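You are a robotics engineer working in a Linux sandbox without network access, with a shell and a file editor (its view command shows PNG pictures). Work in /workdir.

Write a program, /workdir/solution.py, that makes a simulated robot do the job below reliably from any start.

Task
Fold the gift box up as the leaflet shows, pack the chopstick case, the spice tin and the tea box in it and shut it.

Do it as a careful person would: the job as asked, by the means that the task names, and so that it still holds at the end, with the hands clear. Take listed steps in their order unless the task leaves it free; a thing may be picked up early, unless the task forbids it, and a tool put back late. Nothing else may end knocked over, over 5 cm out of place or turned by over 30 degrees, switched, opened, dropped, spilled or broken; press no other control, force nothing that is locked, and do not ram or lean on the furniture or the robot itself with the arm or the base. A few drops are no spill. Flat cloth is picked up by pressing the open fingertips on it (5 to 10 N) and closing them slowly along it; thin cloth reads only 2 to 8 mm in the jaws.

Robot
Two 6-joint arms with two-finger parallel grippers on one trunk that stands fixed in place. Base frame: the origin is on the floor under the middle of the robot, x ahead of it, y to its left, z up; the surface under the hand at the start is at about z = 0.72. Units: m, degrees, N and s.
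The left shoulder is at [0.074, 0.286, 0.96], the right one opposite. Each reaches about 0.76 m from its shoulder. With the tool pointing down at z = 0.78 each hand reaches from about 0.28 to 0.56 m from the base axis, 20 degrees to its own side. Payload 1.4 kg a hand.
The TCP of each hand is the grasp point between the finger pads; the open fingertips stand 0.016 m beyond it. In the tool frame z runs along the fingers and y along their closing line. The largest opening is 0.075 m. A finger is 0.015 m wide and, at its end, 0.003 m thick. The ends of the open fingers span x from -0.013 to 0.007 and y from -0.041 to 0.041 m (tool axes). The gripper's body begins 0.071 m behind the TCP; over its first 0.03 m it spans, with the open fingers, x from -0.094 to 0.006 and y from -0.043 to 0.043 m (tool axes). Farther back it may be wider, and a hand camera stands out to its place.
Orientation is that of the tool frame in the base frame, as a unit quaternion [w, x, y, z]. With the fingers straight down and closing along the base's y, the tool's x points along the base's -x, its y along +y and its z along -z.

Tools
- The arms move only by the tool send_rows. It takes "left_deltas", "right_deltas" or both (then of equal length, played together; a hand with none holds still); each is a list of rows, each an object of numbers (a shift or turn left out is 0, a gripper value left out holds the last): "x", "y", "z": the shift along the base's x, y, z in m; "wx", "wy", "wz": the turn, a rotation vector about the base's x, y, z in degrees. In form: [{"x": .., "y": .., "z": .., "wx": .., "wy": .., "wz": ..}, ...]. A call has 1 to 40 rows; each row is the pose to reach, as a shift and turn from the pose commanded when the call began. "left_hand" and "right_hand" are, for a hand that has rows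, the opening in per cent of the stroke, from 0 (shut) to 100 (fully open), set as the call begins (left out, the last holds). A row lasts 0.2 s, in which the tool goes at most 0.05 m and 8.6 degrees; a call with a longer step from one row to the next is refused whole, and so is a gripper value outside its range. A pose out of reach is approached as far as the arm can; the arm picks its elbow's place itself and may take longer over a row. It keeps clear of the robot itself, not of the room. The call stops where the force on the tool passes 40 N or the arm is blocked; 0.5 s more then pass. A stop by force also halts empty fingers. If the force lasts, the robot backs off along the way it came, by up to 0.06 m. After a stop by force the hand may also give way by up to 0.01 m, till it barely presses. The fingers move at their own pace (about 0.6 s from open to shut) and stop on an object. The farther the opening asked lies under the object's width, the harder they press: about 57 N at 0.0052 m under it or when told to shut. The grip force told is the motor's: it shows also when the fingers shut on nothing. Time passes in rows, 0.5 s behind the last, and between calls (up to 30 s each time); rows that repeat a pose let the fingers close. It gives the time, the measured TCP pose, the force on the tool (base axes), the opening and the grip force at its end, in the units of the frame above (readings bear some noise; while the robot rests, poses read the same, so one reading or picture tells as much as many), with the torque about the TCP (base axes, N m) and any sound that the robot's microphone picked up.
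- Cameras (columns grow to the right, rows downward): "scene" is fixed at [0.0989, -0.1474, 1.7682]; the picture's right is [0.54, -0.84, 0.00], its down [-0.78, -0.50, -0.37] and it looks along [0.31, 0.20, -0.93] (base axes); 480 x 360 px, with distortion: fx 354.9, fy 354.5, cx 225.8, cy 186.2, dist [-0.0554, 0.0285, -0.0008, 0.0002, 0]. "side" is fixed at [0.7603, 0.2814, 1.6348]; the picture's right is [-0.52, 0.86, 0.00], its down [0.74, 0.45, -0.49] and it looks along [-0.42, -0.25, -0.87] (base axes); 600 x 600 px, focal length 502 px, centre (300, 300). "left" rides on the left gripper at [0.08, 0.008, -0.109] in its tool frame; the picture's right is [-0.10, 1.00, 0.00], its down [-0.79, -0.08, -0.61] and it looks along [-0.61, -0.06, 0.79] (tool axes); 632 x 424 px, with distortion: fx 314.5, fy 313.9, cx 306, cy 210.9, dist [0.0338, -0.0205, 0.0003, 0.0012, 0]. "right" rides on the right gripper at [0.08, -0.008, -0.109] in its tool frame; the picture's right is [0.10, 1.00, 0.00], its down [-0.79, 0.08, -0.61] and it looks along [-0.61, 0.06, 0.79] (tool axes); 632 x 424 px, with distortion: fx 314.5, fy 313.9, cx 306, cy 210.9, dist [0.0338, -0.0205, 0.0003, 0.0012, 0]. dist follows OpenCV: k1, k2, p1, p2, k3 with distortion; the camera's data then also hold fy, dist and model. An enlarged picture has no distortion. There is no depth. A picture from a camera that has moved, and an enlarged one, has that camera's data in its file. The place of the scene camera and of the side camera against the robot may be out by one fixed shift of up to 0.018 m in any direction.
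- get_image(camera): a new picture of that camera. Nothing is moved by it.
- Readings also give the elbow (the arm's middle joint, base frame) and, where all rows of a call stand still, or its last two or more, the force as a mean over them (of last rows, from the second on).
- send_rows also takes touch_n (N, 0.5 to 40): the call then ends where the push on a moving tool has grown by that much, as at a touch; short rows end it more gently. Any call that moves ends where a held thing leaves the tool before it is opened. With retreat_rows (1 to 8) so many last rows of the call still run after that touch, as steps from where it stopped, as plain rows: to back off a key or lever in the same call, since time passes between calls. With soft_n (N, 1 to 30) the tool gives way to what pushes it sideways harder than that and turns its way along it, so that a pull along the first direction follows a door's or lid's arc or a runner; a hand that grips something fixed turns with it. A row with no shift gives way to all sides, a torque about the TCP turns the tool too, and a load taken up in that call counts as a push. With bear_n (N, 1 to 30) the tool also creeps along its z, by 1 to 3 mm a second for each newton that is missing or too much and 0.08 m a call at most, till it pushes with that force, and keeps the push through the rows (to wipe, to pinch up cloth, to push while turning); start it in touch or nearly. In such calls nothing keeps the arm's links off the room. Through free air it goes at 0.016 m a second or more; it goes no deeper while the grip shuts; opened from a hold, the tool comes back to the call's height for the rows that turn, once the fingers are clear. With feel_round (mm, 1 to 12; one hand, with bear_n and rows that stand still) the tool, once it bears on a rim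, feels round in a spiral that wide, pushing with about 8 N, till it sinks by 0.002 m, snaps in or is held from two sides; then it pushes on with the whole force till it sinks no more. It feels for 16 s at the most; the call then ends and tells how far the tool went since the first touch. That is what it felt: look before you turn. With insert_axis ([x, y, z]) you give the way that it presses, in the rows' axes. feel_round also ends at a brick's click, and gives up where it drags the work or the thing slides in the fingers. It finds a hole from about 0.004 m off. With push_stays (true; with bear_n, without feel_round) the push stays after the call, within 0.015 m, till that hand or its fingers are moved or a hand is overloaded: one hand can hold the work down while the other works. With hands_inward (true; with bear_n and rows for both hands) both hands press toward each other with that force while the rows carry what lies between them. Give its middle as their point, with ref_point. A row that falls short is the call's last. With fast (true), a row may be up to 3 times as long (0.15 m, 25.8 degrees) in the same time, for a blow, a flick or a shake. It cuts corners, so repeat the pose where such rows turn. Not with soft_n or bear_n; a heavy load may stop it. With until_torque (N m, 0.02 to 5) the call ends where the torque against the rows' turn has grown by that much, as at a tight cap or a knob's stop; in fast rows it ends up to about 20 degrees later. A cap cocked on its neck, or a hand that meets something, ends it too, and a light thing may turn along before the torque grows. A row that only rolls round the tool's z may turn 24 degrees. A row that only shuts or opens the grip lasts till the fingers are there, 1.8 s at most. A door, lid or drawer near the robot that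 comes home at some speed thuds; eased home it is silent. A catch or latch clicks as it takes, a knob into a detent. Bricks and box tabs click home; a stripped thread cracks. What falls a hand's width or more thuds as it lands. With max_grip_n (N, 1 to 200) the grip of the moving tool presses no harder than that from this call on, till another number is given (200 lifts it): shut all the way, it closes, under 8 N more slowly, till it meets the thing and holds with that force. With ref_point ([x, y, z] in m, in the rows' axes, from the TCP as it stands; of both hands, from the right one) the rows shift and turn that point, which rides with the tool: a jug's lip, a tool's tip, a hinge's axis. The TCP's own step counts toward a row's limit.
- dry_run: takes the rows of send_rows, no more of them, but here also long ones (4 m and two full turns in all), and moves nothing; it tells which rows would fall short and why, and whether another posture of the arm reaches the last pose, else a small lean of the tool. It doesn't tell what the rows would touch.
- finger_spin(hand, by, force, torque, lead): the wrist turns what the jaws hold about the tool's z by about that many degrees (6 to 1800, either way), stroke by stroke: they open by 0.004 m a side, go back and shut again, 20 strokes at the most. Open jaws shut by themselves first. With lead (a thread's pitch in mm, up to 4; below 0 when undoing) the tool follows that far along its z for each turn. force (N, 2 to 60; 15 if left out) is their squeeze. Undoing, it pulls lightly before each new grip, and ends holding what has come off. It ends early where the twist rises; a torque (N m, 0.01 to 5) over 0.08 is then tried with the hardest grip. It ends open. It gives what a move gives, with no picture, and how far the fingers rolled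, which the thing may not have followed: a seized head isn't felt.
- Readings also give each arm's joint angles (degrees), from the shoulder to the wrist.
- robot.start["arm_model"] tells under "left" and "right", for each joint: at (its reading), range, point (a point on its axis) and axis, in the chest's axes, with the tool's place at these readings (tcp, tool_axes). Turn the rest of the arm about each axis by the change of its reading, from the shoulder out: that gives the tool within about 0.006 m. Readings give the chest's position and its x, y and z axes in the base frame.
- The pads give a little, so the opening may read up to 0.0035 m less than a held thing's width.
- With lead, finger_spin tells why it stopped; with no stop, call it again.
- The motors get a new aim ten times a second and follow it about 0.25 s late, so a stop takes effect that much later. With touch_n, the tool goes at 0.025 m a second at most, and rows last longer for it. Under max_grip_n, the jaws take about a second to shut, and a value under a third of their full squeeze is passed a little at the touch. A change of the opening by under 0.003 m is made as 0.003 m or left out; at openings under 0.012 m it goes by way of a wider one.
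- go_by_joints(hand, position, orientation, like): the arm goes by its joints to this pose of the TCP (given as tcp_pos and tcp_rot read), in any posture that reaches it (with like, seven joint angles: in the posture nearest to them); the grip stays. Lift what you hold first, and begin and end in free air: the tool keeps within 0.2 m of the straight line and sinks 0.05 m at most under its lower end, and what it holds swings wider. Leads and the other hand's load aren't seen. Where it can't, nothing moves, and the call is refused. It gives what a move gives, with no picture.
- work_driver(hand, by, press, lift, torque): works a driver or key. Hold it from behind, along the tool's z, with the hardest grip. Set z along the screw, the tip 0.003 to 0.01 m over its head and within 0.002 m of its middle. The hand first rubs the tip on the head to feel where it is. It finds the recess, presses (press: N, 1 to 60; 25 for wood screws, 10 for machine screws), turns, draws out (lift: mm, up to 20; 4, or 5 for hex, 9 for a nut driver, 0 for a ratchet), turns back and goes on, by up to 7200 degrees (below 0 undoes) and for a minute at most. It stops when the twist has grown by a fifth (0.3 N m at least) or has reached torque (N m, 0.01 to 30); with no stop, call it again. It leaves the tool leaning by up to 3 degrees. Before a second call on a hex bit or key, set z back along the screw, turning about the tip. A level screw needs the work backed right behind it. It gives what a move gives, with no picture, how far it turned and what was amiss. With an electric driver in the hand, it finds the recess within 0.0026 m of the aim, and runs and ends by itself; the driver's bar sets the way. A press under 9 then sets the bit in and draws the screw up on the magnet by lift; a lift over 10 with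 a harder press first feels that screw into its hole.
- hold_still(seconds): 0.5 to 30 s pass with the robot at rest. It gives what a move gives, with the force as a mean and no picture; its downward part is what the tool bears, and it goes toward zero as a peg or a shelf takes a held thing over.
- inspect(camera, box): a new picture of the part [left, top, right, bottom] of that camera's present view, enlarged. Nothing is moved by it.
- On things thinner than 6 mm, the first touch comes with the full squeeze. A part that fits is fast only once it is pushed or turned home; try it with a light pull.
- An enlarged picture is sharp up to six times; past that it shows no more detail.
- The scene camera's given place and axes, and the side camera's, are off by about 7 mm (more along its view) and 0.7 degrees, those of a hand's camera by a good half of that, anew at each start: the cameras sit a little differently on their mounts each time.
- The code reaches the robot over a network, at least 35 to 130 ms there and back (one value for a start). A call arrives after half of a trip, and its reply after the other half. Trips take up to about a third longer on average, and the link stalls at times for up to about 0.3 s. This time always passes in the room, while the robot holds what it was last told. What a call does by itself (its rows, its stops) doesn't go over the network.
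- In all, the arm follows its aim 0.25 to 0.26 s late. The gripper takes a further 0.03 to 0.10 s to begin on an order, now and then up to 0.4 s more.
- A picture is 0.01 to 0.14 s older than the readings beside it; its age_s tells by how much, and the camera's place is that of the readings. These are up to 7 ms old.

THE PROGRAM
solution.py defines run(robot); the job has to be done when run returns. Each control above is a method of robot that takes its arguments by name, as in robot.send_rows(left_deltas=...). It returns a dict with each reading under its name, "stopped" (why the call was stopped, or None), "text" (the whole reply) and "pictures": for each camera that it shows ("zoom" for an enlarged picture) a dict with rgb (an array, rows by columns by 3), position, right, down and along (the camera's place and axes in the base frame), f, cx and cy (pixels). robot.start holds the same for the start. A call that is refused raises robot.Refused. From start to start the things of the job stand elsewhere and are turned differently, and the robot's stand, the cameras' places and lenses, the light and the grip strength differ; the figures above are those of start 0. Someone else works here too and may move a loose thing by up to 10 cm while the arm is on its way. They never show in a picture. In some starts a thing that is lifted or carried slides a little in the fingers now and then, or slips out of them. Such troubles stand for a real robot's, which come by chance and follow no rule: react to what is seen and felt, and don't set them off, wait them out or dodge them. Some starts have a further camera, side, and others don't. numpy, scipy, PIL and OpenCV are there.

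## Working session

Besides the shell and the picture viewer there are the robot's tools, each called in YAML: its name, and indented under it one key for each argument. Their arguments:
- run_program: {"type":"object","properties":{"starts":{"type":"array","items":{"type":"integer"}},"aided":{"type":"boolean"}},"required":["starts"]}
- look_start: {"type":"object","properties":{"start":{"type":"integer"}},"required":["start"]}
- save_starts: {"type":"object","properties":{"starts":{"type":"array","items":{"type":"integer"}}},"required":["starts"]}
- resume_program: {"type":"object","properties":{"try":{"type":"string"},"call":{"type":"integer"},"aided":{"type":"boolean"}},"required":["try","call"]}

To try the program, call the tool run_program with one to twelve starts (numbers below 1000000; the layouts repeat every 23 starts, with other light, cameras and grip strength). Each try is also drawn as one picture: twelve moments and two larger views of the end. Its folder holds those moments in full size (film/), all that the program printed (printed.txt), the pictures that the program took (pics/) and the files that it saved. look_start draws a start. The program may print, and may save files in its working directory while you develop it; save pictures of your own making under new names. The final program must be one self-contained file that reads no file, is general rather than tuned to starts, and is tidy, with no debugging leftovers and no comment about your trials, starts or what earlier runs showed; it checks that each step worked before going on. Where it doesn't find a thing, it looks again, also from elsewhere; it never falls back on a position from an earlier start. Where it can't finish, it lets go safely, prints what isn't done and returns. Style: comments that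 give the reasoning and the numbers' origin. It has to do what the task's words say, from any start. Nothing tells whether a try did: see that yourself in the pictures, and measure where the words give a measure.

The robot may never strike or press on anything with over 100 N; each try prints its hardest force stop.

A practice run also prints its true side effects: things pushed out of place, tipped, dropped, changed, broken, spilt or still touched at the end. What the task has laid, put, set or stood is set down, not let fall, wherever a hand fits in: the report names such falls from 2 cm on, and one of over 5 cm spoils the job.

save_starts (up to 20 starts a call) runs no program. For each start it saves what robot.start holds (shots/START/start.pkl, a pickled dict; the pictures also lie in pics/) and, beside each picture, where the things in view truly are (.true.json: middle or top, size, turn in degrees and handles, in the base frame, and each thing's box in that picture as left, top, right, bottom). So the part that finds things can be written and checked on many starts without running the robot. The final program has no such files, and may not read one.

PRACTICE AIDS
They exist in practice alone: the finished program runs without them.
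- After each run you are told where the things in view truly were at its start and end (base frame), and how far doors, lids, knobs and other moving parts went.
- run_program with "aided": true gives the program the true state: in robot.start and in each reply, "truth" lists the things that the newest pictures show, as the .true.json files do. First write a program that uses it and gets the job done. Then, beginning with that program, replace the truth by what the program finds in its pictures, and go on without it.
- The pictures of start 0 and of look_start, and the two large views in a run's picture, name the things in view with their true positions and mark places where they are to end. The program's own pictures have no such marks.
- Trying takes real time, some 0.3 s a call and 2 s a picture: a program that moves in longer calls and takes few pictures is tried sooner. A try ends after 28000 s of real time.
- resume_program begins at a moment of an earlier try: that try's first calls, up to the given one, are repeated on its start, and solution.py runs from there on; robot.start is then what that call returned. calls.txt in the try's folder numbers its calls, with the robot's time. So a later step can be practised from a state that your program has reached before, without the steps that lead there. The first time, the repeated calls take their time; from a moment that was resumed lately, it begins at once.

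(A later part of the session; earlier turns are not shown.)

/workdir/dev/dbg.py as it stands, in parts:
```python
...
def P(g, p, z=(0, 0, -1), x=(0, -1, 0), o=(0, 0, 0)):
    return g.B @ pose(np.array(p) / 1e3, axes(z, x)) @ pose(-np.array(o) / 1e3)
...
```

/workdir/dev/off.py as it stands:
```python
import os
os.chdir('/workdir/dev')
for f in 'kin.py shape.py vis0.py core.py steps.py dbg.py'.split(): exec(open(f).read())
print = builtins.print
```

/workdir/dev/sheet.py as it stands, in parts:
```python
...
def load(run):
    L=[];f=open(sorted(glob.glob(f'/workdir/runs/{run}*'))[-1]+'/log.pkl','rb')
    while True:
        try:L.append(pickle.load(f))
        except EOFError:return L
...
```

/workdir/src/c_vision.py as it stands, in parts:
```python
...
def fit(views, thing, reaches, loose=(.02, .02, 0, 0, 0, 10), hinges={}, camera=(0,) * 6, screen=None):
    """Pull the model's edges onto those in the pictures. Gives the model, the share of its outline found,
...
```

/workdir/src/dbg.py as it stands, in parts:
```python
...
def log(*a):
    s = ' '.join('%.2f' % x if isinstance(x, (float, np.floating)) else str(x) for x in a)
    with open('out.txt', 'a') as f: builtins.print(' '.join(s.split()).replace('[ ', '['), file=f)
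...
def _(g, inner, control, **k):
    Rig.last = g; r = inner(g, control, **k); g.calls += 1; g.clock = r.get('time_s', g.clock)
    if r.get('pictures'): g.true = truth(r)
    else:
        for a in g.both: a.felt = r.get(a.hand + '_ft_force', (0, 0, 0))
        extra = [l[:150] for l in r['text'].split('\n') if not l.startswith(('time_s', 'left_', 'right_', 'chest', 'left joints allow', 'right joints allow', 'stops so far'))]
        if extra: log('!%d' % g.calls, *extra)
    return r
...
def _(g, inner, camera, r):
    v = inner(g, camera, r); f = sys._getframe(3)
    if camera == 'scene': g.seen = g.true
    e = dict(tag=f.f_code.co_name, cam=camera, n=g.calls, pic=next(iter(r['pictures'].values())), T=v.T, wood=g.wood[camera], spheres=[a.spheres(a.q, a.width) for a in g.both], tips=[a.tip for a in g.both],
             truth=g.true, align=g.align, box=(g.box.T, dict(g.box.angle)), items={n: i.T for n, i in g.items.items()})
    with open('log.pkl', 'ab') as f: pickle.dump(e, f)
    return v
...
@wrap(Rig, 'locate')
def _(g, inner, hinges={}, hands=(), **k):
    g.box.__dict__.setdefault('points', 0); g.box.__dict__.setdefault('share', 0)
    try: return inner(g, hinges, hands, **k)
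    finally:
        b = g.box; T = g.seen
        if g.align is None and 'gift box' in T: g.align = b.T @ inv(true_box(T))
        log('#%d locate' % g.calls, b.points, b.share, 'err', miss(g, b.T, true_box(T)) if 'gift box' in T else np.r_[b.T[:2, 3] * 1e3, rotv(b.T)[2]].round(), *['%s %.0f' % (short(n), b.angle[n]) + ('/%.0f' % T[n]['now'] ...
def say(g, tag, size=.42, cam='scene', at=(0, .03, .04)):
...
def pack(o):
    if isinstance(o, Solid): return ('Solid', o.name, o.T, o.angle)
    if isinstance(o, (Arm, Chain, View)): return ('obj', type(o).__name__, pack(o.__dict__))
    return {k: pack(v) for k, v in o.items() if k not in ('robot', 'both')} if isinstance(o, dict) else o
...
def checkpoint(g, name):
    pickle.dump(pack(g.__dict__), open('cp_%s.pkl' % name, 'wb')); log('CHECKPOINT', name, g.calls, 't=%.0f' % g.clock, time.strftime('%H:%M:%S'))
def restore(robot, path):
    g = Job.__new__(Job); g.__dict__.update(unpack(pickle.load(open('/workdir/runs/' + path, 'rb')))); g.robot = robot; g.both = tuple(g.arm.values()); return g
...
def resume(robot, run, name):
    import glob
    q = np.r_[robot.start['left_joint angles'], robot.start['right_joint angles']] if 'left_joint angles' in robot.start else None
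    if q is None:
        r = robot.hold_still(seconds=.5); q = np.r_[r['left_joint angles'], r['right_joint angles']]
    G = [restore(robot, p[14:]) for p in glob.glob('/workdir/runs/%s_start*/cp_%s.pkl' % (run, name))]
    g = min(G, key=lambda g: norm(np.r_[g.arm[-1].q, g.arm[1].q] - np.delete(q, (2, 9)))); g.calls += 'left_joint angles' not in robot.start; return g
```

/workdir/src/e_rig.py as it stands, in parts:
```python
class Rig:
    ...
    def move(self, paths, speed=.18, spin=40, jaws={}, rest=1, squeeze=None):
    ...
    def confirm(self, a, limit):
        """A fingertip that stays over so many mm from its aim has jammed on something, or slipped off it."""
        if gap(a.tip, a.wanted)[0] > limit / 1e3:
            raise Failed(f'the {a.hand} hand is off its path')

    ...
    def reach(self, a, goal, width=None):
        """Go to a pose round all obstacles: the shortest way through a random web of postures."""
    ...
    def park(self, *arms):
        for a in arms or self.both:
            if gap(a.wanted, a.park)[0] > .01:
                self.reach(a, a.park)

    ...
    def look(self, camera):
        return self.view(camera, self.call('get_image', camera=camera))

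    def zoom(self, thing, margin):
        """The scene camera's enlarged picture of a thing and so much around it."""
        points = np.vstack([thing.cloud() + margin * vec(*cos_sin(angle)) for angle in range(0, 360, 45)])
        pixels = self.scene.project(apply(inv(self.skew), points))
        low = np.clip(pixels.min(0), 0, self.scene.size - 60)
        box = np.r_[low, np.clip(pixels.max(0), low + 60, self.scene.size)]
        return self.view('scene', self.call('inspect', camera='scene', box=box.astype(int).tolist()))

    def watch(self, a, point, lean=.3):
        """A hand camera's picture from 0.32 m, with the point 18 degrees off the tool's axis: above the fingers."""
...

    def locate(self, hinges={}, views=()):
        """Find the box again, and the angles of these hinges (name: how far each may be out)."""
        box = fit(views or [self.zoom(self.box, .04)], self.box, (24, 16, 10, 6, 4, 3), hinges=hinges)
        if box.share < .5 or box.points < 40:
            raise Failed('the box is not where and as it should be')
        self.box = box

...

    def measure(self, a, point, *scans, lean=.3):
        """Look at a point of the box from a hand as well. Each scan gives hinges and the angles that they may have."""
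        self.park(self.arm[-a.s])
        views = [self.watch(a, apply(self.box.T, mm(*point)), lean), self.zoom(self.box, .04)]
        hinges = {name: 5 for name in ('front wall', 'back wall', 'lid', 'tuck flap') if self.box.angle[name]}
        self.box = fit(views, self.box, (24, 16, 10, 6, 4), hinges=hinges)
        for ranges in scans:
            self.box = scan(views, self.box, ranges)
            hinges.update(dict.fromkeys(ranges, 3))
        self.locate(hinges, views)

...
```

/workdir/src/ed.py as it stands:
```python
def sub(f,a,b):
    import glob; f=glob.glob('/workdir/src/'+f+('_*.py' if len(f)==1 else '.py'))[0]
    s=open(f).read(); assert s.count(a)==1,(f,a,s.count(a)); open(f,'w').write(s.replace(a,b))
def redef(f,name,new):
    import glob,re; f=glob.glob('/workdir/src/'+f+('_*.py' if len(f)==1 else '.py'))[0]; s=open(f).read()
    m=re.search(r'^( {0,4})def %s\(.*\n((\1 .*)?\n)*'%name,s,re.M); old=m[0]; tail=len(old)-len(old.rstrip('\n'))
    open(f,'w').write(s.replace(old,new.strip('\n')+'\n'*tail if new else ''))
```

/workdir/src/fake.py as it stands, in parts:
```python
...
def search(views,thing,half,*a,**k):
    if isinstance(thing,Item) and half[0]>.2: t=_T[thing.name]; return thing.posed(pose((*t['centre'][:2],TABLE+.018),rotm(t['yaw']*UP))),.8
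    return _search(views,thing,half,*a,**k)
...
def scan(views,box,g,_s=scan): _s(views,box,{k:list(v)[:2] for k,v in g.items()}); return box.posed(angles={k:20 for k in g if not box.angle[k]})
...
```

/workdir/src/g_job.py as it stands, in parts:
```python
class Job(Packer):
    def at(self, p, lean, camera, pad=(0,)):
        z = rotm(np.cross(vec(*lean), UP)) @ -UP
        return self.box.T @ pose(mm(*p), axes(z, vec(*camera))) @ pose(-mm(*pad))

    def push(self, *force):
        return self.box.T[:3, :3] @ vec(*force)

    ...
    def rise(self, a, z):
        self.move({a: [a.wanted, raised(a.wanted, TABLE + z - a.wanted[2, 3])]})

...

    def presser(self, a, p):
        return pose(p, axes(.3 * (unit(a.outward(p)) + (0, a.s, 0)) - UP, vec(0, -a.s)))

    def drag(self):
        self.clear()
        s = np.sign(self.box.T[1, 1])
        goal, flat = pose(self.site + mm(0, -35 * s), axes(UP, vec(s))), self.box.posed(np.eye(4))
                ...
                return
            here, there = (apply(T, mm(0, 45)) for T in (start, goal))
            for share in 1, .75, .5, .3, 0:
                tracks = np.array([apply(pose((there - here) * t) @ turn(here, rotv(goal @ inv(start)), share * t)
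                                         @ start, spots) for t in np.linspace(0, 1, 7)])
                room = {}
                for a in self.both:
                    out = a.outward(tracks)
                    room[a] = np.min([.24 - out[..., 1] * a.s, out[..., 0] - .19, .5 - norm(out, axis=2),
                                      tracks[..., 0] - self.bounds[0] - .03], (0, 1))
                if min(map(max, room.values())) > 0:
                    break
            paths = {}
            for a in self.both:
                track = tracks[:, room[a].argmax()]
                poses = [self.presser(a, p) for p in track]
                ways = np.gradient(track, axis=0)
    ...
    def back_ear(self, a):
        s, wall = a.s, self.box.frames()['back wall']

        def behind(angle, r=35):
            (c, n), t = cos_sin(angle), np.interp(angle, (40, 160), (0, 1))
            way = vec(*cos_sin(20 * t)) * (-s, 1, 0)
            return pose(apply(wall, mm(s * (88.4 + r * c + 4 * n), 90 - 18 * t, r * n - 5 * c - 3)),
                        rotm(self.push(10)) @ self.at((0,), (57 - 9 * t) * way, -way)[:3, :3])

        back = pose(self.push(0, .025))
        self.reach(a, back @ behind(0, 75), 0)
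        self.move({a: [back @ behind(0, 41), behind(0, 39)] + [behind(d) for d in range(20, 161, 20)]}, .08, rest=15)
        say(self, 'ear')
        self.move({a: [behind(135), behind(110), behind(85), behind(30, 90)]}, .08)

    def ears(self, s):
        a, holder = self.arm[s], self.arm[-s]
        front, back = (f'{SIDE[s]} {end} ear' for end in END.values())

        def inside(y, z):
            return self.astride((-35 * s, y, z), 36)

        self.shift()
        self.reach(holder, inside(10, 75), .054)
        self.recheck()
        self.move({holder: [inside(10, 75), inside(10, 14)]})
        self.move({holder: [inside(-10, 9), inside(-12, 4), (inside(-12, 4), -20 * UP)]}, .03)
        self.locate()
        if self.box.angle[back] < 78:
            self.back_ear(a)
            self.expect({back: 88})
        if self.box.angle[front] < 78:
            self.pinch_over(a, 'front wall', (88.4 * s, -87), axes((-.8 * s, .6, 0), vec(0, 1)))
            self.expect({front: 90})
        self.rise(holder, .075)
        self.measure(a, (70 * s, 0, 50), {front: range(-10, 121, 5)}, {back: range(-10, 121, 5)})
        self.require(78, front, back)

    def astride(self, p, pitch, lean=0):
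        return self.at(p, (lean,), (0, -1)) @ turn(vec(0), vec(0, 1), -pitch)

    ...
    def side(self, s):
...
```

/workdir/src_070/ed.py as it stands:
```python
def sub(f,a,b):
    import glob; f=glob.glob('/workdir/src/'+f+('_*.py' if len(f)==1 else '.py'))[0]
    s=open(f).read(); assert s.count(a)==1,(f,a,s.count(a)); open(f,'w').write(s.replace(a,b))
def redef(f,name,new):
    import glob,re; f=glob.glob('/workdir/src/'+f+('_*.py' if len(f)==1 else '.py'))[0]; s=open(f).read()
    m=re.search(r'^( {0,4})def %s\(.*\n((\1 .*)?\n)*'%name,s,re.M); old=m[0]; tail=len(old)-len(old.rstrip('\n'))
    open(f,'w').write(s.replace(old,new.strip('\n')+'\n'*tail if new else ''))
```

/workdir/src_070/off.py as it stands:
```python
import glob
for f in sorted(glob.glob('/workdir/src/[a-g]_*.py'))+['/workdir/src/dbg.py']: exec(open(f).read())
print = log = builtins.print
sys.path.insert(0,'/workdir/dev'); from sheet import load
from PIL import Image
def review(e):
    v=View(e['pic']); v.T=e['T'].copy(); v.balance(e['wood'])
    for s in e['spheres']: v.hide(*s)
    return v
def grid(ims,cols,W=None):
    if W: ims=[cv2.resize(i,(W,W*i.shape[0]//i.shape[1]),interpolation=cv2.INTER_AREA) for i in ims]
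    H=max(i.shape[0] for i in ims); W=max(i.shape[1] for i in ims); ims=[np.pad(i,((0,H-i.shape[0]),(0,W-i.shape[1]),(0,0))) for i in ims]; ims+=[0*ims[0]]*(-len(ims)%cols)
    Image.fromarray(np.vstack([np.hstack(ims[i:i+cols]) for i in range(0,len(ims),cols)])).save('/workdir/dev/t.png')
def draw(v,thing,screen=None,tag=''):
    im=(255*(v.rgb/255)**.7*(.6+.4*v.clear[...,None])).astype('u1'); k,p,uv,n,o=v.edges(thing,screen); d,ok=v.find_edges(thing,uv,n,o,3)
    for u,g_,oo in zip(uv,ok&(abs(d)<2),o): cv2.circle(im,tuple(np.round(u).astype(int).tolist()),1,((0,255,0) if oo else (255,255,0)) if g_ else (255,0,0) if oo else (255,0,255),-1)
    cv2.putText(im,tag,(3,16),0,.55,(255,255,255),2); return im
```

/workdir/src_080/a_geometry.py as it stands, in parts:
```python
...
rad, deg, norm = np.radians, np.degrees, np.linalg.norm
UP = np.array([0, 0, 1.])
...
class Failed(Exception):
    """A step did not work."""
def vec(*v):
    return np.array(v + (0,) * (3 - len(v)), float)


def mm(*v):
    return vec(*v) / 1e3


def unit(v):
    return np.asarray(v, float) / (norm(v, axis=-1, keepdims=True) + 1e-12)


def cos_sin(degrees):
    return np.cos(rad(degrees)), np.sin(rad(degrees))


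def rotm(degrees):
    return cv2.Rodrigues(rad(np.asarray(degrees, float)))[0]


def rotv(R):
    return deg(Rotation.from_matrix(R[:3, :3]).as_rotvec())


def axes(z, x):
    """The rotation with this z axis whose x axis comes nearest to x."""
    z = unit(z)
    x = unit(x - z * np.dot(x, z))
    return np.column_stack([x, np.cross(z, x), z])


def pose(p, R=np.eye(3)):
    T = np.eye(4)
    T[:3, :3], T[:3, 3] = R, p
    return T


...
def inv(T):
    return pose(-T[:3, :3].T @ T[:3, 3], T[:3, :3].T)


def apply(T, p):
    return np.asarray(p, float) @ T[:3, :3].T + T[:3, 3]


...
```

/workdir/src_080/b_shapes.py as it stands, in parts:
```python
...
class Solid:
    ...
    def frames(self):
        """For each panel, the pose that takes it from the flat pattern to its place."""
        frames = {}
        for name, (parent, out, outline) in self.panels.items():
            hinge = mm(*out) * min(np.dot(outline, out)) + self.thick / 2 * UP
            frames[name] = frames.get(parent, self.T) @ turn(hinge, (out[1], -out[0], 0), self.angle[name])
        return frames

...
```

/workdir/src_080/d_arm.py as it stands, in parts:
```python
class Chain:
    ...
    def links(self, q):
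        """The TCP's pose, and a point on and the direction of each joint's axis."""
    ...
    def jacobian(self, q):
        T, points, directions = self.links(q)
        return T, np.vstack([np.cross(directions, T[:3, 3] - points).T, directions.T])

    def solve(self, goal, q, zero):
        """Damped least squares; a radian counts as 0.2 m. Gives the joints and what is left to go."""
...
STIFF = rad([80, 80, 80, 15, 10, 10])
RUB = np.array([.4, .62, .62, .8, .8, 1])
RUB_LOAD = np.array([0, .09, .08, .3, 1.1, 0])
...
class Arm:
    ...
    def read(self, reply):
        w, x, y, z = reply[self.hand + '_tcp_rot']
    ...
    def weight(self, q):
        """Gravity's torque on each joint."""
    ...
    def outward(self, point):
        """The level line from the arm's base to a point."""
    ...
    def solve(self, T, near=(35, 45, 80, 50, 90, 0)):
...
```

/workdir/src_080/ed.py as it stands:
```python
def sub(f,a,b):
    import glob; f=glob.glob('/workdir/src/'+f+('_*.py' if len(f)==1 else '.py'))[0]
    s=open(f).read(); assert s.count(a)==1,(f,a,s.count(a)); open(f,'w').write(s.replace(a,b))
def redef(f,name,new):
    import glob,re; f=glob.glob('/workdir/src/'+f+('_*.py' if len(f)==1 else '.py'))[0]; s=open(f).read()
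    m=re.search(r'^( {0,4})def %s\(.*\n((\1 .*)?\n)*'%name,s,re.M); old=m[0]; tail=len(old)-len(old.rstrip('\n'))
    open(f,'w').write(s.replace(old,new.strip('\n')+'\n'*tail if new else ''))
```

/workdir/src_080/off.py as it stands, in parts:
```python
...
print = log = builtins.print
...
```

```bash
cd /workdir && grep -hE " ear L| ear R| round [LR].* [LR] " runs/085*/out.txt | grep -v "w1 \|w1$" | sed -E 's/ w[0-9]+//g' | grep " ear " | cut -c1-70 | awk '{printf "%s%s", $0, (NR%2?"   ":"\n")}'; echo; for s in 1 6 10 16 3 12; do grep -B1 -m1 " ear " runs/085_start$s/out.txt | head -1 | cut -c1-100;  grep -B3 -m1 " ear " runs/085_start$s/out.txt | head -1 | cut -c1-100; done; python3 dev/sheet.py 085_start13 3 450 121 124 142
```

```text
#203 ear L [-58 47 19] e[-1 1 1] R [37 -18 1] e[2 -6 -3]   #223 ear L [-36 -13 0] e[-3 -3 -4] R [57 51 22] e[0 1 1]
#203 ear L [-85 79 31] e[-29 32 12] R [39 -17 0] e[4 -5 -4]   #228 ear L [-55 44 18] e[2 -2 0] R [37 -16 0] e[2 -4 -4]
#241 ear L [-36 -13 1] e[-2 -2 -3] R [56 45 18] e[0 -4 -2]   #237 ear L [-85 78 30] e[-29 32 11] R [39 -16 2] e[4 -4 -3]
#262 ear L [-58 45 18] e[-1 0 0] R [38 -16 0] e[3 -5 -4]   #275 ear L [-34 -15 0] e[-1 -3 -4] R [56 48 21] e[-1 -1 1]
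#189 ear L [-59 46 19] e[-2 -1 0] R [38 -16 -1] e[3 -4 -5]   #209 ear L [-29 -12 0] e[-1 -5 -4] R [55 47 18] e[-2 1 -1]
#182 ear L [-55 47 20] e[2 0 1] R [39 -18 0] e[4 -5 -4]   #202 ear L [-36 -18 -1] e[-2 -6 -5] R [56 50 22] e[-1 0 2]
#163 ear L [-54 47 20] e[2 0 0] R [38 -16 0] e[3 -4 -4]   #183 ear L [-35 -13 0] e[-3 -4 -4] R [57 48 22] e[0 -2 1]
#179 ear L [-57 46 19] e[0 -1 0] R [39 -17 -1] e[4 -5 -5]   #199 ear L [-33 -18 -2] e[-2 -7 -6] R [56 50 20] e[-1 0 0]
#181 ear L [-85 80 29] e[-28 33 10] R [42 -14 2] e[7 -2 -2]   #206 ear L [-55 46 18] e[2 1 -1] R [40 -15 2] e[5 -3 -2]
#219 ear L [-34 -17 -2] e[-1 -6 -6] R [57 49 21] e[0 -1 1]   #163 ear L [-57 50 21] e[0 3 1] R [38 -17 0] e[2 -5 -4]
#183 ear L [-37 -15 3] e[-3 -3 -1] R [55 50 21] e[-1 -1 1]   #188 ear L [-57 46 18] e[0 -1 -1] R [38 -17 0] e[3 -4 -4]
#208 ear L [-34 -11 1] e[-4 -4 -3] R [56 50 21] e[0 -1 1]   #208 ear L [-87 79 30] e[-30 33 11] R [39 -15 3] e[4 -3 -1]
#225 ear L [-57 54 18] e[0 8 -1] R [40 -15 1] e[4 -3 -3]   
#201 locate 304 0.95 err [-0.5 0.4 -0.2] fw 88/83 lfe 0/-9 rfe 0/-9
#196 locate 307 0.83 err [-0.1 0.4 -0.5] fw 88 bw 78 lid -10 tf 16 lfe 0/-9 rfe 0/-9
#206 locate 291 0.92 err [-0.3 0.1 0.1] fw 92/81 lfe 0/-10 rfe 0/-10
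#201 locate 292 0.92 err [-0.2 0.8 0.4] fw 92 bw 79 lid -13 tf 19 lfe 0/-10 rfe 0/-10
#235 locate 337 0.97 err [-0.2 1.3 -0.4] fw 88/83 lfe 0/-7 rfe 0/-7
#230 locate 397 0.91 err [-0.3 1.1 -0.4] fw 88 bw 80 lid -12 tf 20 lfe 0/-7 rfe 0/-7
#179 locate 269 0.83 err [0.6 -0.4 0.3] fw 89/83 lfe 0/-9 rfe 0/-9
#174 locate 352 0.82 err [1. -0.5 -0. ] fw 89 bw 76 lid -9 tf 20
#186 locate 338 0.98 err [0. 0.7 0.3] fw 89/83 lfe 0/-7 rfe 0/-7
#181 locate 325 0.81 err [0.3 0.4 0.5] fw 89 bw 77 lid -9 tf 17 lfe 0/-7
#180 locate 310 0.97 err [0.1 -0.1 -0.2] fw 88/82
#175 locate 311 0.78 err [-0.4 0.1 -0.3] fw 88 bw 78 lid -10 tf 16
```

View /workdir/dev/t.png

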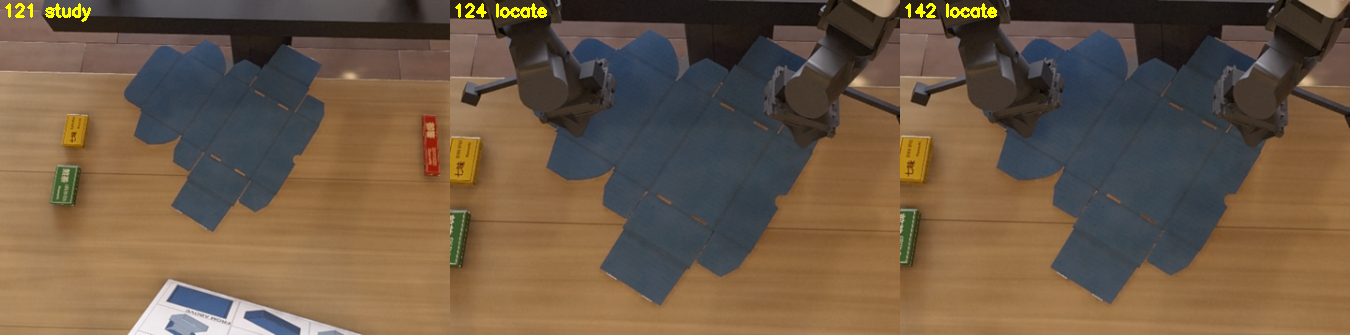

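```bash
cd /workdir && sed -n '124,128p' runs/085_start13/calls.txt | cut -c1-300; ls runs/085_start13; grep -E "^cal|^drag" runs/085_start13/out.txt | cut -c1-220; cat > src/t8.py <<'E'
exec(open('/workdir/src/off.py').read())
g=restore(None,'085_start13/cp_cal.pkl'); print(g.bounds,g.home*1e3,g.site*1e3)
for e in load('085_start13'):
    if e['n'] in (115,124,142):
        print(e['n'],e['box'][0][:3,3]*1e3,*[(T[:3,3]*1e3, a.solve(T)[0]) for a,T in zip(g.both,e['tips'])])
E
python3 src/t8.py
```

```text
124 223.6 s inspect
125 224.9 s send_rows
126 227.1 s send_rows
127 228.1 s send_rows
128 229.3 s send_rows
calls.txt
cp_cal.pkl
film
film.png
log.pkl
out.txt
pics
printed.txt
solution.py
cal left [-0.6 0.5 0.4 -0.9 -0.9 -2.4 1.3 9. -1.3 -0.1 -1.5 0.6 -1.4 -1.2 8.6 -0.4 0.2 0.3] [3.4 1.6 1.9 3.2 1.5 3. 2. 1.9] 0.09 0.00
cal right [0.2 0.7 -0.6 3.4 -2.4 2.9 24.5 4. -6.6 0.4 -1.5 0.2 -5.9 0.3 -4.3 -0.4 -0.2 0.2] [3. 1.8 1.7 2.3 3.5 3.9 2.9 3.1] 0.00 0.00
drag 72.81 1 [100. -60.] [-120. 180.]
drag 29.23 1 [80. -100.] [-80. 180.]
drag 28.87 1 [80. -100.] [-80. 180.]
drag 28.84 1 [80. -100.] [-80. 180.]
drag 28.53 1 [80. -100.] [-80. 180.]
[np.float64(0.22000000000000003), np.float64(-0.584), np.float64(0.616)] [12.9  6.5  0. ] [397.9   6.5 720. ]
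115 [478.4  86.8 720. ] (array([506.2, 200.8, 742.7]), array([ 13.9,  40.7, 105. ,  14.5,  75. , -74.9])) (array([336.6, -80.6, 739.6]), array([ 39.4,  21.1, 142.1, -12. ,  80.1, -53.3]))
124 [358.7   2.3 720. ] (array([337.7, 128.1, 740.8]), array([ 33.7,  21.9, 141.6,  -8. ,  77.4, -54.9])) (array([ 335.9, -192.5,  742.5]), array([ 20.6,  11.9, 154.4, -10.3,  77.6, -72.1]))
142 [359.1   2.8 720. ] (array([337.3, 129. , 741. ]), array([ 33.5,  21.9, 141.1,  -6.8,  77.2, -55.3])) (array([ 335.9, -195.5,  737.9]), array([ 20.1,  13. , 155.4, -12.8,  77.7, -72.7]))
```

```bash
cd /workdir && cat > src/t8.py <<'E'
exec(open('/workdir/src/off.py').read())
g=restore(None,'085_start13/cp_cal.pkl'); a=g.arm[1]
S=np.array(list(itertools.product((-1,1),repeat=6)))
def ph(a,q):
    tau=(RUB+RUB_LOAD*abs(a.weight(q)))*STIFF
    return norm(np.linalg.solve(a.chain.jacobian(q)[1].T,(S*tau).T)[:3],axis=0).max()
for j3 in 18,25,40,100,130,140,145,150,155,160:
    q=np.array([20,12,j3,-10,78,-72.]); P=a.chain.links(q)[1]; print(j3,round(norm(np.cross(P[3]-P[1],a.chain.links(q)[2][1])),3),round(ph(a,q)),end='; ')
print()
import collections; W=collections.defaultdict(list)
for s in 0,3,6,10,11,12,13,14,15:
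    g=restore(None,'085_start%d/cp_cal.pkl'%s)
    for e in load('085_start%d'%s+'/..'*0) if s!=1 else []:
        if 'tips' in e:
            for a,T in zip(g.both,e['tips']):
                q=a.solve(T)[0]
                if ph(a,q)>21: W[s].append('%d%s:%.0f/%.0f'%(e['n'],e['tag'][:3],q[2],ph(a,q)))
for s in W: print(s,*W[s][:12])
print(a.solve(a.park)[0])
E
python3 src/t8.py
```

```text
18 0.516 189; 25 0.514 77; 40 0.503 38; 100 0.377 15; 130 0.273 12; 140 0.234 12; 145 0.213 12; 150 0.193 12; 155 0.172 12; 160 0.15 13; 
0 21sig:63/25 23sig:53/31 25sig:45/40 31sig:55/29 39sig:50/34 340wat:70/21 372wat:70/21
3 17sig:70/22 23sig:63/25 33sig:45/39 35sig:64/25 39sig:51/33 347fin:49/34 348fin:49/34 363fin:36/54 364fin:36/54 370loc:36/54 457loc:50/34
6 19sig:30/74 23sig:70/22 29sig:66/23 31sig:48/35 33sig:68/23 39sig:67/24 130loc:68/23
10 11sig:49/35 17sig:69/23 21sig:41/45 23sig:73/21 31sig:60/25 37sig:42/42 87fin:59/27 88fin:59/27 407fin:34/58 408fin:34/58 416fin:34/59 417fin:34/59
11 17sig:66/23 19sig:61/25 25sig:69/22 39sig:69/22 171loc:70/21
12 13sig:65/24 17sig:58/27 19sig:68/23 23sig:67/23 31sig:64/23 37sig:56/28 41sig:68/23 68fin:67/23 69fin:67/23 334fin:32/66 335fin:32/66 342loc:31/70
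13 15wat:68/22 22sig:61/25 32sig:60/26 40sig:62/25 46sig:74/21 48sig:64/25 52sig:65/24
14 17sig:64/23 19sig:35/57 33sig:66/24 39sig:33/63 41sig:54/31 50fin:50/34 51fin:50/34 86loc:74/21 295fin:37/54 296fin:37/54 302fin:64/24 303fin:64/24
15 21sig:49/35 23sig:31/70 25sig:71/22 31sig:40/46 37sig:64/24 47sig:57/27 317wat:70/21 333wat:71/21
[ -53.5    4.   106.3   72.6   71.9 -103.2]
```

```bash
cd /workdir; for s in 1 6 10 16; do ls shots/$s/pics | grep -c side.png; done | tr '\n' ' '; cat > /tmp/e.py <<'E'
exec(open('/workdir/src/ed.py').read())
redef('g','presser','''
    def presser(self, a, p):
        out = a.outward(p)
        lean = np.interp(norm(out), (.38, .5), (0, .3)) * unit(out) + (0, .1 * a.s, 0)
        return pose(p, axes(lean - UP, vec(0, -a.s)))
''')
sub('g','.24 - out[..., 1] * a.s','.21 - out[..., 1] * a.s')
E
python3 /tmp/e.py; cat > src/x2.py <<'E'
SHOW = 'back_ear',
def back_ear(self, a):
        s, wall = a.s, self.box.frames()['back wall']
        def behind(angle, r=35):
            (c, n), t = cos_sin(angle), np.interp(angle, (40, 160), (0, 1))
            way = vec(*cos_sin(20 * t)) * (-s, 1, 0)
            return pose(apply(wall, mm(s * (88.4 + r * c + 4 * n), 90 - 18 * t, r * n - 5 * c - 3)),
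                        rotm(self.push(10)) @ self.at((0,), (57 - 9 * t) * way, -way)[:3, :3])
        back = pose(self.push(0, .025))
        self.reach(a, back @ behind(0, 75), 0); checkpoint(self, 'be')
        for path in [back @ behind(0, 41), behind(0, 39), behind(20), behind(40)], [behind(60), behind(80)], [behind(100)], [behind(120)]:
            self.move({a: path}, .08)
            say(self, 'ear', at=(-.08, .05, .05), size=.25); say(self, 'ear', at=(-.08, .05, .05), size=.25, cam='side'); self.look(a.hand)
        self.move({a: [behind(110), behind(85), behind(30, 90)]}, .08)
        raise KeyError
Job.back_ear = back_ear
@guarded
def run(robot):
    g = resume(robot, '085', 'walls')
    g.ears(-1)
E
src/b x2.py
```

```text
1 1 1 1 
```

resume_program:
  try: "085_start16"
  call: 149
  aided: true

```text
start 16: the program ran to its end; ended at 419 s after 56 calls; force stops 0; side effects: none; picture: runs/086_start16/film.png
truly, at the start (base frame, m): gift box middle [0.444, -0.075, 0.721], turned 44.0 degrees; chopstick case middle [0.449, 0.325, 0.728], turned -9.0 degrees; gift box inside top [0.442, -0.072, 0.722], turned 44.0 degrees; spice tin middle [0.435, -0.403, 0.729], turned -22.0 degrees; tea box middle [0.526, -0.336, 0.729], turned -86.0 degrees; gift box tuck flap middle [0.268, 0.11, 0.721], turned to -0.0 degrees (shut 90.0, open 0.0); gift box left inner wall middle [0.308, -0.205, 0.721], turned to 0.0 degrees (shut 90.0, open 0.0); gift box lid middle [0.325, 0.05, 0.721], turned to -0.0 degrees (shut 90.0, open 0.0); gift box left wall top middle [0.332, -0.182, 0.721], turned to 0.0 degrees (shut 90.0, open 0.0); gift box left front ear middle [0.421, -0.215, 0.721], turned to -0.0 degrees (shut 90.0, open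 0.0); gift box left outer wall middle [0.356, -0.159, 0.721], turned to -0.0 degrees (shut 90.0, open 0.0); gift box left lid wing middle [0.248, -0.022, 0.721], turned to 0.0 degrees (shut 90.0, open 0.0); gift box back wall middle [0.384, -0.012, 0.721], turned to -0.0 degrees (shut 90.0, open 0.0); gift box right lid wing middle [0.401, 0.124, 0.721], turned to 0.0 degrees (shut 90.0, open 0.0); gift box left back ear middle [0.303, -0.091, 0.721], turned to 0.0 degrees (shut 90.0, open 0.0); gift box front wall middle [0.504, -0.138, 0.721], turned to 0.0 degrees (shut 90.0, open 0.0)
truly, at the end (base frame, m): gift box middle [0.408, 0.007, 0.721], turned -90.0 degrees; chopstick case middle [0.445, 0.379, 0.728], turned 0.0 degrees; gift box inside top [0.412, 0.007, 0.722], turned -90.0 degrees; spice tin middle [0.435, -0.403, 0.729], turned -22.0 degrees; tea box middle [0.544, -0.361, 0.729], turned 1.0 degrees; gift box left inner wall middle [0.409, 0.195, 0.722], turned to -0.0 degrees (shut 90.0, open 0.0); gift box right inner wall middle [0.407, -0.181, 0.721], turned to 0.0 degrees (shut 90.0, open 0.0); gift box left wall top middle [0.409, 0.162, 0.721], turned to 1.0 degrees (shut 90.0, open 0.0); gift box left front ear middle [0.344, 0.12, 0.749], turned to -9.2 degrees (shut 90.0, open 0.0)
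truly, parts that move: gift box tuck flap turns from 90 (shut) to 0 (open) degrees: -0 at the start, -0 to 52.7 on the way, 18.7 at the end; gift box left inner wall turns from 90 (shut) to 0 (open) degrees: 0 at the start, 0 to 0 on the way, -0 at the end; gift box lid turns from 90 (shut) to 0 (open) degrees: -0 at the start, -25.5 to 9.8 on the way, -10.9 at the end; gift box left wall top turns from 90 (shut) to 0 (open) degrees: 0 at the start, 0 to 1 on the way, 1 at the end; gift box left front ear turns from 90 (shut) to 0 (open) degrees: -0 at the start, -21.7 to -0 on the way, -9.2 at the end; gift box left outer wall turns from 90 (shut) to 0 (open) degrees: -0 at the start, -0.3 to 0.1 on the way, 0 at the end; gift box left lid wing turns from 90 (shut) to 0 (open) degrees: 0 at the start, -18.9 to 0.1 on the way, -5.9 at the end; gift box back wall turns from 90 (shut) to 0 (open) degrees: -0 at the start, -0.1 to 142.2 on the way, 79.7 at the end
```

```bash
cd /workdir && FROM="CHECKPOINT be" src/l | awk 'NR%2'; n=$(grep "CHECKPOINT be" runs/086*/out.txt | cut -d' ' -f3); python3 dev/sheet.py 086 3 400 $((n+5))-$((n+16))
```

```text
== 086_start16
#182 ear L [-123 54 34] e[-5 5 -3] R [42 -15 2] e[7 -3 -2] w54 | bw=94 fw=82 lbe=12 lfe=-9 rfe=-9 | box 407 9 -89
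#186 ear L [-113 51 37] e[-14 18 2] R [42 -15 2] e[7 -3 -2] w54 | bw=96 fw=82 lbe=17 lfe=-9 rfe=-9 | box 407 9 -89
#190 ear L [-106 56 36] e[-20 25 4] R [44 -14 2] e[9 -3 -2] w54 | bw=97 fw=82 lbe=15 lfe=-9 llw=-3 rfe=-9 | box 409 8 -91
#194 ear L [-98 65 36] e[-23 32 8] R [45 -14 2] e[10 -2 -2] w54 | bw=98 fw=81 lbe=14 lfe=-9 llw=-19 rfe=-9 | box 410 7 -91
[('run', 1541), ('ears', 1236), ('back_ear', 1536)] KeyError()
```

View /workdir/dev/t.png

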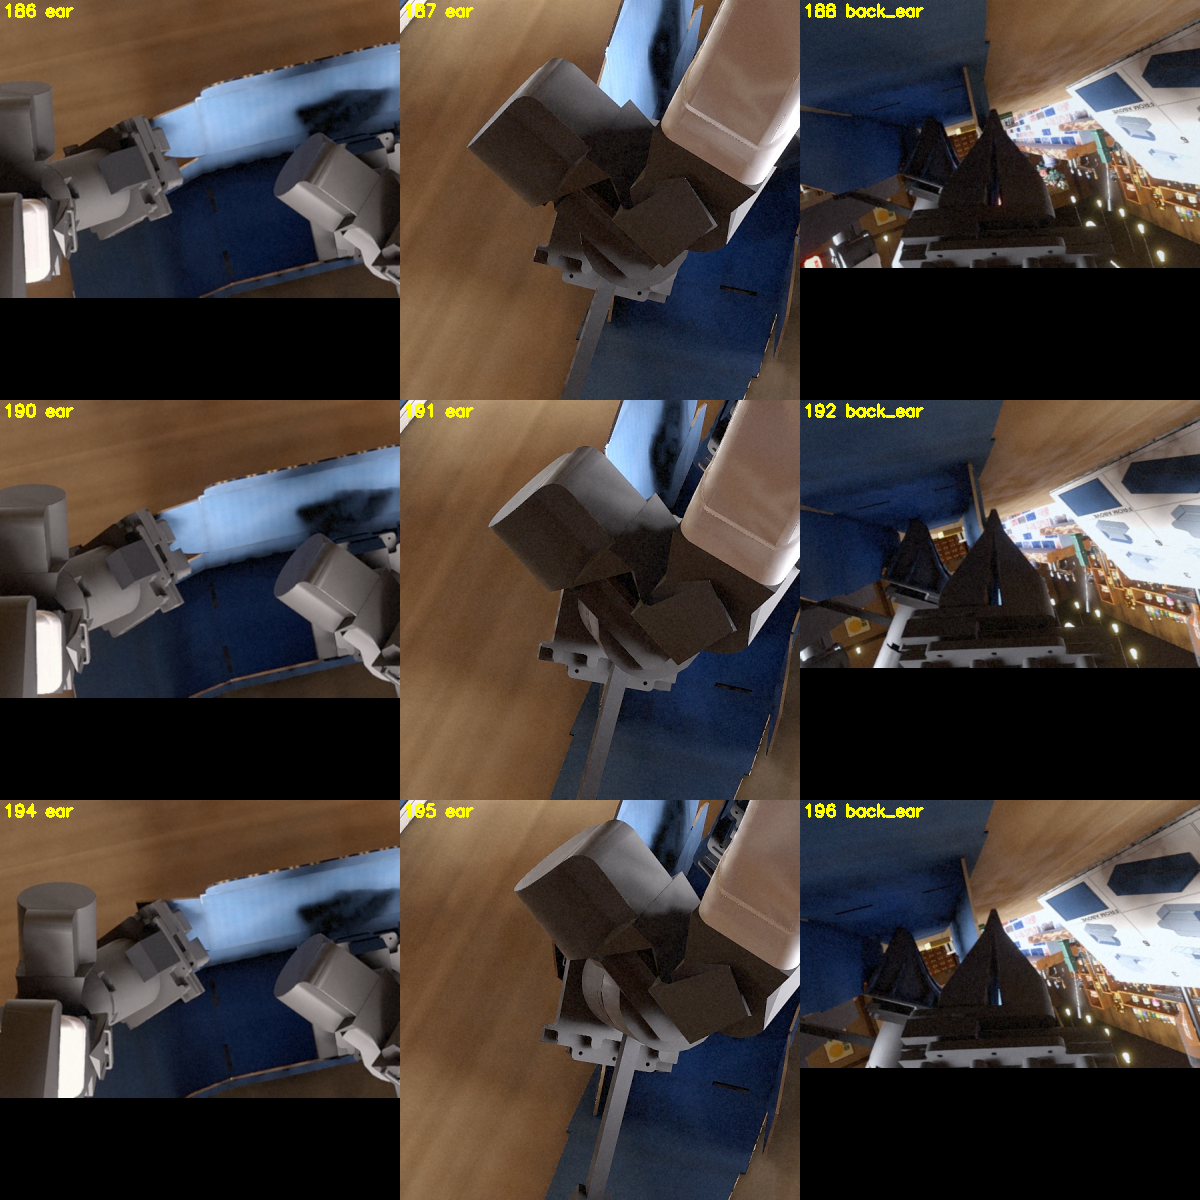

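```bash
cd /workdir; for s in 0 1 2 3 6 10 11 12 14 15 16; do sed '/CHECKPOINT ears/q' runs/085_start$s/out.txt | grep " round " | grep -oE "[LR] \[[^]]*\] e\[[^]]*\] w4[12]" | tr '\n' ' '; echo; done; for s in 1 11 16; do S=$s FROM="CHECKPOINT ears" TO="^side" src/l | cut -c1-130; done; S=12 FROM="CHECKPOINT ears" TO="pry" src/l locate
```

```text
L [-73 -46 34] e[3 1 1] w42 R [69 -47 39] e[-7 4 5] w42 
L [-71 -44 36] e[4 2 4] w42 R [70 -48 37] e[-6 2 4] w42 
L [-72 -47 36] e[4 0 4] w42 R [70 -48 37] e[-6 3 4] w42 
L [-72 -45 35] e[3 1 3] w42 R [71 -47 38] e[-4 3 5] w42 
L [-90 -39 24] e[-14 5 -7] w42 
L [-72 -46 34] e[3 0 2] w42 R [69 -49 38] e[-6 2 5] w42 
L [-72 -44 33] e[3 1 2] w42 R [73 -46 37] e[-3 4 4] w42 
L [-71 -45 36] e[5 2 4] w42 R [72 -48 38] e[-3 3 5] w42 

L [-72 -46 34] e[4 1 2] w42 R [71 -49 37] e[-4 1 4] w42 
L [-73 -44 34] e[3 2 3] w42 R [71 -48 37] e[-5 3 3] w42 
== 086_start1
== 086_start11
== 086_start16
== 086_start12sed: can't read 086_start1/out.txt: No such file or directory
sed: can't read 086_start11/out.txt: No such file or directory
sed: can't read 086_start12/out.txt: No such file or directory
```

```bash
cd /workdir && sed -i 's/n=$(ls | tail -1 | cut -c1-3)/n=${R:-$(ls | tail -1 | cut -c1-3)}/' src/l; for s in 1 11 16; do R=085 S=$s FROM="CHECKPOINT ears" TO="^side" src/l | cut -c1-130; done; R=085 S=12 FROM="CHECKPOINT ears" TO="pry" src/l locate; for s in 1 11 12 3; do grep "^cal" runs/085_start$s/out.txt | cut -c1-62 | tr '\n' ' '; echo; done
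```

```text
== 085_start1
CHECKPOINT ears 254 t=590 12:01:14
#256 locate 248 0.93 err [-0.5 1.5 -0.2] lfe 96/79
#266 clamped L [-88 9 6] e[1 -1 -1] w1 R [162 108 100] e[2 3 0]
#267 locate 260 0.72 err [-0.4 0.4 -0. ] lfe 96/90
#273 under L [-88 8 4] e[0 -4 -3] w1 R [190 -1 63] e[2 2 1] w42
#274 up L [-88 8 4] e[0 -4 -3] w1 R [106 -4 73] e[1 -1 0] w42
#275 open L [-88 7 4] e[0 -4 -3] w1 R [79 -6 57] e[-1 -3 -2] w42
#277 in L [-88 8 4] e[1 -4 -3] w1 R [74 -3 39] e[-6 0 0] w36
!279 right hand out of reach, approached as far as the arm can: row 1 (row 1: the arm would meet the other arm; short by 0.006 m a
side: a hand fell short
== 085_start11
CHECKPOINT ears 222 t=506 11:59:55
#224 locate 203 0.57 err [-0.4 0.1 0.3] bw 79/68 lfe 95/89
#234 clamped L [-87 11 9] e[2 1 2] w1 R [162 108 100] e[2 3 0]
#235 locate 211 0.83 err [0.2 -0.6 0.1] lbe 84/92
#241 under L [-89 5 6] e[0 -1 -1] w1 R [190 -3 61] e[2 0 -1] w42
#242 up L [-90 4 6] e[0 -1 -1] w1 R [106 0 74] e[2 3 1] w42
#243 open L [-90 4 6] e[0 -1 -1] w1 R [79 -3 59] e[0 0 0] w42
#245 in L [-90 5 6] e[-1 -1 -1] w1 R [73 -2 40] e[-6 2 1] w36
!246 right hand out of reach, approached as far as the arm can: row 3 (row 3: the arm would meet the other arm; short by 0.004 m a
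side: a hand fell short
== 085_start16
CHECKPOINT ears 232 t=523 11:59:39
#234 locate 227 0.95 err [0.6 0.3 0.7] lid -18/-10 lfe 94/84
#244 clamped L [-87 9 7] e[2 0 1] w1 R [165 106 100] e[5 1 0]
#245 locate 227 0.95 err [-0.4 0.1 0.9] lid -18/-10
side: the box is not where and as it should be
== 085_start12
CHECKPOINT ears 215 t=482 11:59:09
#227 clamped L [-89 10 7] e[0 1 0] R [164 106 100] e[4 2 0]
#234 under L [-89 11 3] e[0 -3 -4] w1 R [192 -2 62] e[3 1 0] w42
#235 up L [-89 11 3] e[0 -3 -3] w1 R [107 -2 73] e[2 1 0] w42
#236 open L [-89 12 4] e[1 -2 -3] w1 R [79 -6 57] e[0 -3 -2] w42
#238 in L [-90 12 3] e[0 -2 -4] w1 R [73 -3 40] e[-7 0 1] w36
#241 shut L [-90 13 4] e[-1 -1 -3] w2 R [87 12 14] e[-2 2 2] w6
#246 pry R [85 12 9] e[-7 0 0] w9
cal left [-0.6 0.5 0.1 -1.1 -2.4 -0.9 -13.1 -0.1 -1.1 0.2 -1.4 cal right [0.3 -0.6 0.8 1.1 -0.7 -1. 3.7 -3.5 -2. -0.2 -1. 0.3 
cal left [-0.3 0.4 -0.1 1.7 -1.6 -1. 7. -17.2 -4.3 0. -1.4 0.3 cal right [0.1 0.4 0.6 -0.6 -1. -1.2 5.1 -18.3 -1.9 -0. -1.7 0 
cal left [-0.1 -0.3 0.4 2.4 -0.1 1.7 9.5 -5.1 -3.9 -0. -0.9 0. cal right [0. 0.2 0. 1.3 -0.3 -0.7 5.9 -5.1 -4.3 -0.2 -1.5 0.  
cal left [-0. 0.1 -0.4 -0.2 -2.1 0.2 -6. 10.5 -0.7 0.1 -0.7 0. cal right [-0.1 0.3 0.2 0.8 2.2 1.1 -4.3 10.2 -3.1 0.1 -1.3 -0 
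```

```bash
cd /workdir && cat > /tmp/e.py <<'E'
exec(open('/workdir/src/ed.py').read())
redef('e','locate','''
    def locate(self, hinges=(), views=()):
        """Find the box again, and the angles of these hinges and of the big panels that are free to sway."""
        box = self.fitted(hinges, views or [self.zoom(self.box, .04)])
        if box.share < .45 or box.points < 40:
            raise Failed('the box is not where and as it should be')
        self.box = box
''')
sub('e','''    def locate(self''','''    def fitted(self, hinges, views):
        locked = self.box.angle['right inner wall'] > 80
        swaying = [name for name in ('front wall', 'back wall', 'lid', 'tuck flap')[2 * locked:] if self.box.angle[name]]
        return fit(views, self.box, (24, 16, 10, 6, 4, 3), hinges=dict.fromkeys((*swaying, *hinges), 5))

    def locate(self''')
redef('e','study','''
    def study(self):
        """Look for the box with the hands out of the way: where it was, around that, then from the hands too."""
        self.park()
        with contextlib.suppress(Failed):
            return self.locate()
        views = [self.zoom(self.box, .14)]
        for a in *self.both, None:
            self.box = search(views, self.box, (.13, .13), range(-48, 49, 4))[0]
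            with contextlib.suppress(Failed):
                return self.locate((), views)
            if a:
                views.append(self.watch(a, self.box.T[:3, 3] + .08 * UP))
                self.park(a)
        raise Failed('the box is not to be seen')
''')
redef('e','measure','''
    def measure(self, a, point, *scans, lean=.3):
        """Look at a point of the box from a hand as well. Each scan gives hinges and the angles that they may have."""
        self.park(self.arm[-a.s])
        views = [self.watch(a, apply(self.box.T, mm(*point)), lean), self.zoom(self.box, .04)]
        self.box = self.fitted((), views)
        for ranges in scans:
            self.box = scan(views, self.box, ranges)
        self.locate([name for ranges in scans for name in ranges], views)
''')
import re
s=open('/workdir/src/g_job.py').read()
s=re.sub(r'self\.(study|locate)\(\{[^}]*\}\)',r'self.\1()',s)
open('/workdir/src/g_job.py','w').write(s)
sub('g','''        self.move({holder: [inside(-10, 9), inside(-12, 4), (inside(-12, 4), -20 * UP)]}, .03)
        self.locate()
        if self.box.angle[back] < 78:
''','''        if self.box.angle[back] < 78:
            hold(28)
''')
sub('g','''        if self.box.angle[front] < 78:
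''','''        if self.box.angle[front] < 78:
            hold(-12)
''')
sub('g','''            return self.astride((-35 * s, y, z), 36)

''','''            return self.astride((-35 * s, y, z), 36)

        def hold(y):
            self.rise(holder, .014)
            self.move({holder: [inside(y, 11), inside(y, 4), (inside(y, 4), -20 * UP)]}, .03)
            self.locate()

''')
sub('g','''behind(0, 39)] + [behind(d) for d in range(20, 161, 20)]}, .08, rest=15)
''','''behind(0, 39)] + [behind(d) for d in range(20, 81, 20)]}, .06)
        say(self, 'half')
        self.confirm(a, 15)
        self.move({a: [behind(d) for d in range(100, 161, 20)]}, .08, rest=15)
''')
sub('dbg','def _(g, inner, hinges={}, hands=(), **k):','def _(g, inner, hinges=(), hands=(), **k):')
sub('dbg',"abs(T[n]['now'] - b.angle[n]) > 5]","abs(T[n]['now'] - b.angle[n]) > (5 if b.angle[n] else 12)]")
sub('dbg',"if isinstance(o, Solid): return ('Solid', o.name, o.T, o.angle)","if isinstance(o, Solid): return ('Solid', o.name, o.T, o.angle)")
sub('e',"locked = self.box.angle['right inner wall'] > 80","locked = int(self.box.angle['right inner wall'] > 80)")
E
python3 /tmp/e.py; cat > src/x2.py <<'E'
_say = say
def say(g, tag, *k, **kw):
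    _say(g, tag, 0)
    if tag != 'in': return
    a, h, s = g.arm[1], g.arm[-1], 1
    def rows(a, T):
        T = a.chain.links(a.solve(T)[0])[0]
        return {a.hand + '_deltas': [dict(zip(('x', 'y', 'z', 'wx', 'wy', 'wz'), np.r_[(T - a.sent)[:3, 3], rotv(T @ inv(a.sent))].tolist()))]}
    for hp, hl, hy, p, y in (36, 0, 10, 38, 10), (46, 0, 10, 38, 10), (46, 0, 10, 34, 10), (36, 4, 10, 38, 10), (28, 0, 10, 44, 10), (36, 0, 10, 46, 10), (36, 0, 10, 34, -3):
        out = []
        for x in 70, 89:
            for lean in range(14, -8, -1):
                t = g.robot.dry_run(**rows(h, g.astride((-88.4, hy, 7), hp, hl)), **rows(a, g.astride((x, y, 12), p, lean)))['text']
                if 'meet' not in t: break
                last = t
            out.append(lean)
        log(hp, hl, hy, p, y, out)
    log(last[:300])
    raise KeyError
@guarded
def run(robot):
    g = resume(robot, '085', 'ears')
    g.side(1)
E
src/b x2.py
```

```text
(no output)
```

resume_program:
  try: "085_start11"
  call: 222
  aided: true

```text
start 11: the program ran to its end; ended at 581 s after 125 calls; force stops 0; side effects: none; picture: runs/087_start11/film.png
truly, at the start (base frame, m): gift box middle [0.335, -0.051, 0.721], turned -114.0 degrees; chopstick case middle [0.411, 0.206, 0.728], turned 32.0 degrees; gift box inside top [0.339, -0.053, 0.722], turned -114.0 degrees; spice tin middle [0.272, -0.389, 0.729], turned 155.0 degrees; tea box middle [0.513, -0.355, 0.729], turned -96.0 degrees; gift box front wall middle [0.256, -0.016, 0.721], turned to 0.0 degrees (shut 90.0, open 0.0); gift box left front ear middle [0.303, 0.087, 0.721], turned to -0.0 degrees (shut 90.0, open 0.0); gift box left outer wall middle [0.385, 0.06, 0.721], turned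 to -0.0 degrees (shut 90.0, open 0.0); gift box right front ear middle [0.211, -0.12, 0.721], turned to -0.0 degrees (shut 90.0, open 0.0); gift box left wall top middle [0.398, 0.09, 0.721], turned to 0.0 degrees (shut 90.0, open 0.0); gift box back wall middle [0.414, -0.087, 0.721], turned to -0.0 degrees (shut 90.0, open 0.0); gift box right outer wall middle [0.285, -0.163, 0.721], turned to -0.0 degrees (shut 90.0, open 0.0); gift box left inner wall middle [0.412, 0.12, 0.721], turned to 0.0 degrees (shut 90.0, open 0.0); gift box left back ear middle [0.459, 0.017, 0.721], turned to 0.0 degrees (shut 90.0, open 0.0); gift box right lid wing middle [0.451, -0.219, 0.721], turned to 0.0 degrees (shut 90.0, open 0.0); gift box right wall top middle [0.272, -0.193, 0.721], turned to 0.0 degrees (shut 90.0, open 0.0)
truly, at the end (base frame, m): gift box middle [0.399, 0.034, 0.721], turned -96.0 degrees; chopstick case middle [0.397, 0.37, 0.728], turned 0.0 degrees; gift box inside top [0.403, 0.034, 0.722], turned -96.0 degrees; spice tin middle [0.272, -0.389, 0.729], turned 155.0 degrees; tea box middle [0.51, -0.373, 0.729], turned 0.0 degrees; gift box left inner wall middle [0.417, 0.221, 0.722], turned to 0.0 degrees (shut 90.0, open 0.0); gift box left wall top middle [0.414, 0.189, 0.722], turned to 0.0 degrees (shut 90.0, open 0.0)
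truly, parts that move: gift box front wall turns from 90 (shut) to 0 (open) degrees: 0 at the start, 0 to 147.8 on the way, 88.9 at the end; gift box left front ear turns from 90 (shut) to 0 (open) degrees: -0 at the start, -14.5 to 172 on the way, 89.1 at the end; gift box left outer wall turns from 90 (shut) to 0 (open) degrees: -0 at the start, -0 to 8.4 on the way, 0.5 at the end; gift box right front ear turns from 90 (shut) to 0 (open) degrees: -0 at the start, -14.5 to 165.3 on the way, 89.4 at the end; gift box left wall top turns from 90 (shut) to 0 (open) degrees: 0 at the start, 0 to 0 on the way, 0 at the end; gift box back wall turns from 90 (shut) to 0 (open) degrees: -0 at the start, -0 to 141.3 on the way, 80.6 at the end; gift box right outer wall turns from 90 (shut) to 0 (open) degrees: -0 at the start, -0 to 90.4 on the way, 59.7 at the end; gift box left inner wall turns from 90 (shut) to 0 (open) degrees: 0 at the start, 0 to 0 on the way, 0 at the end
```

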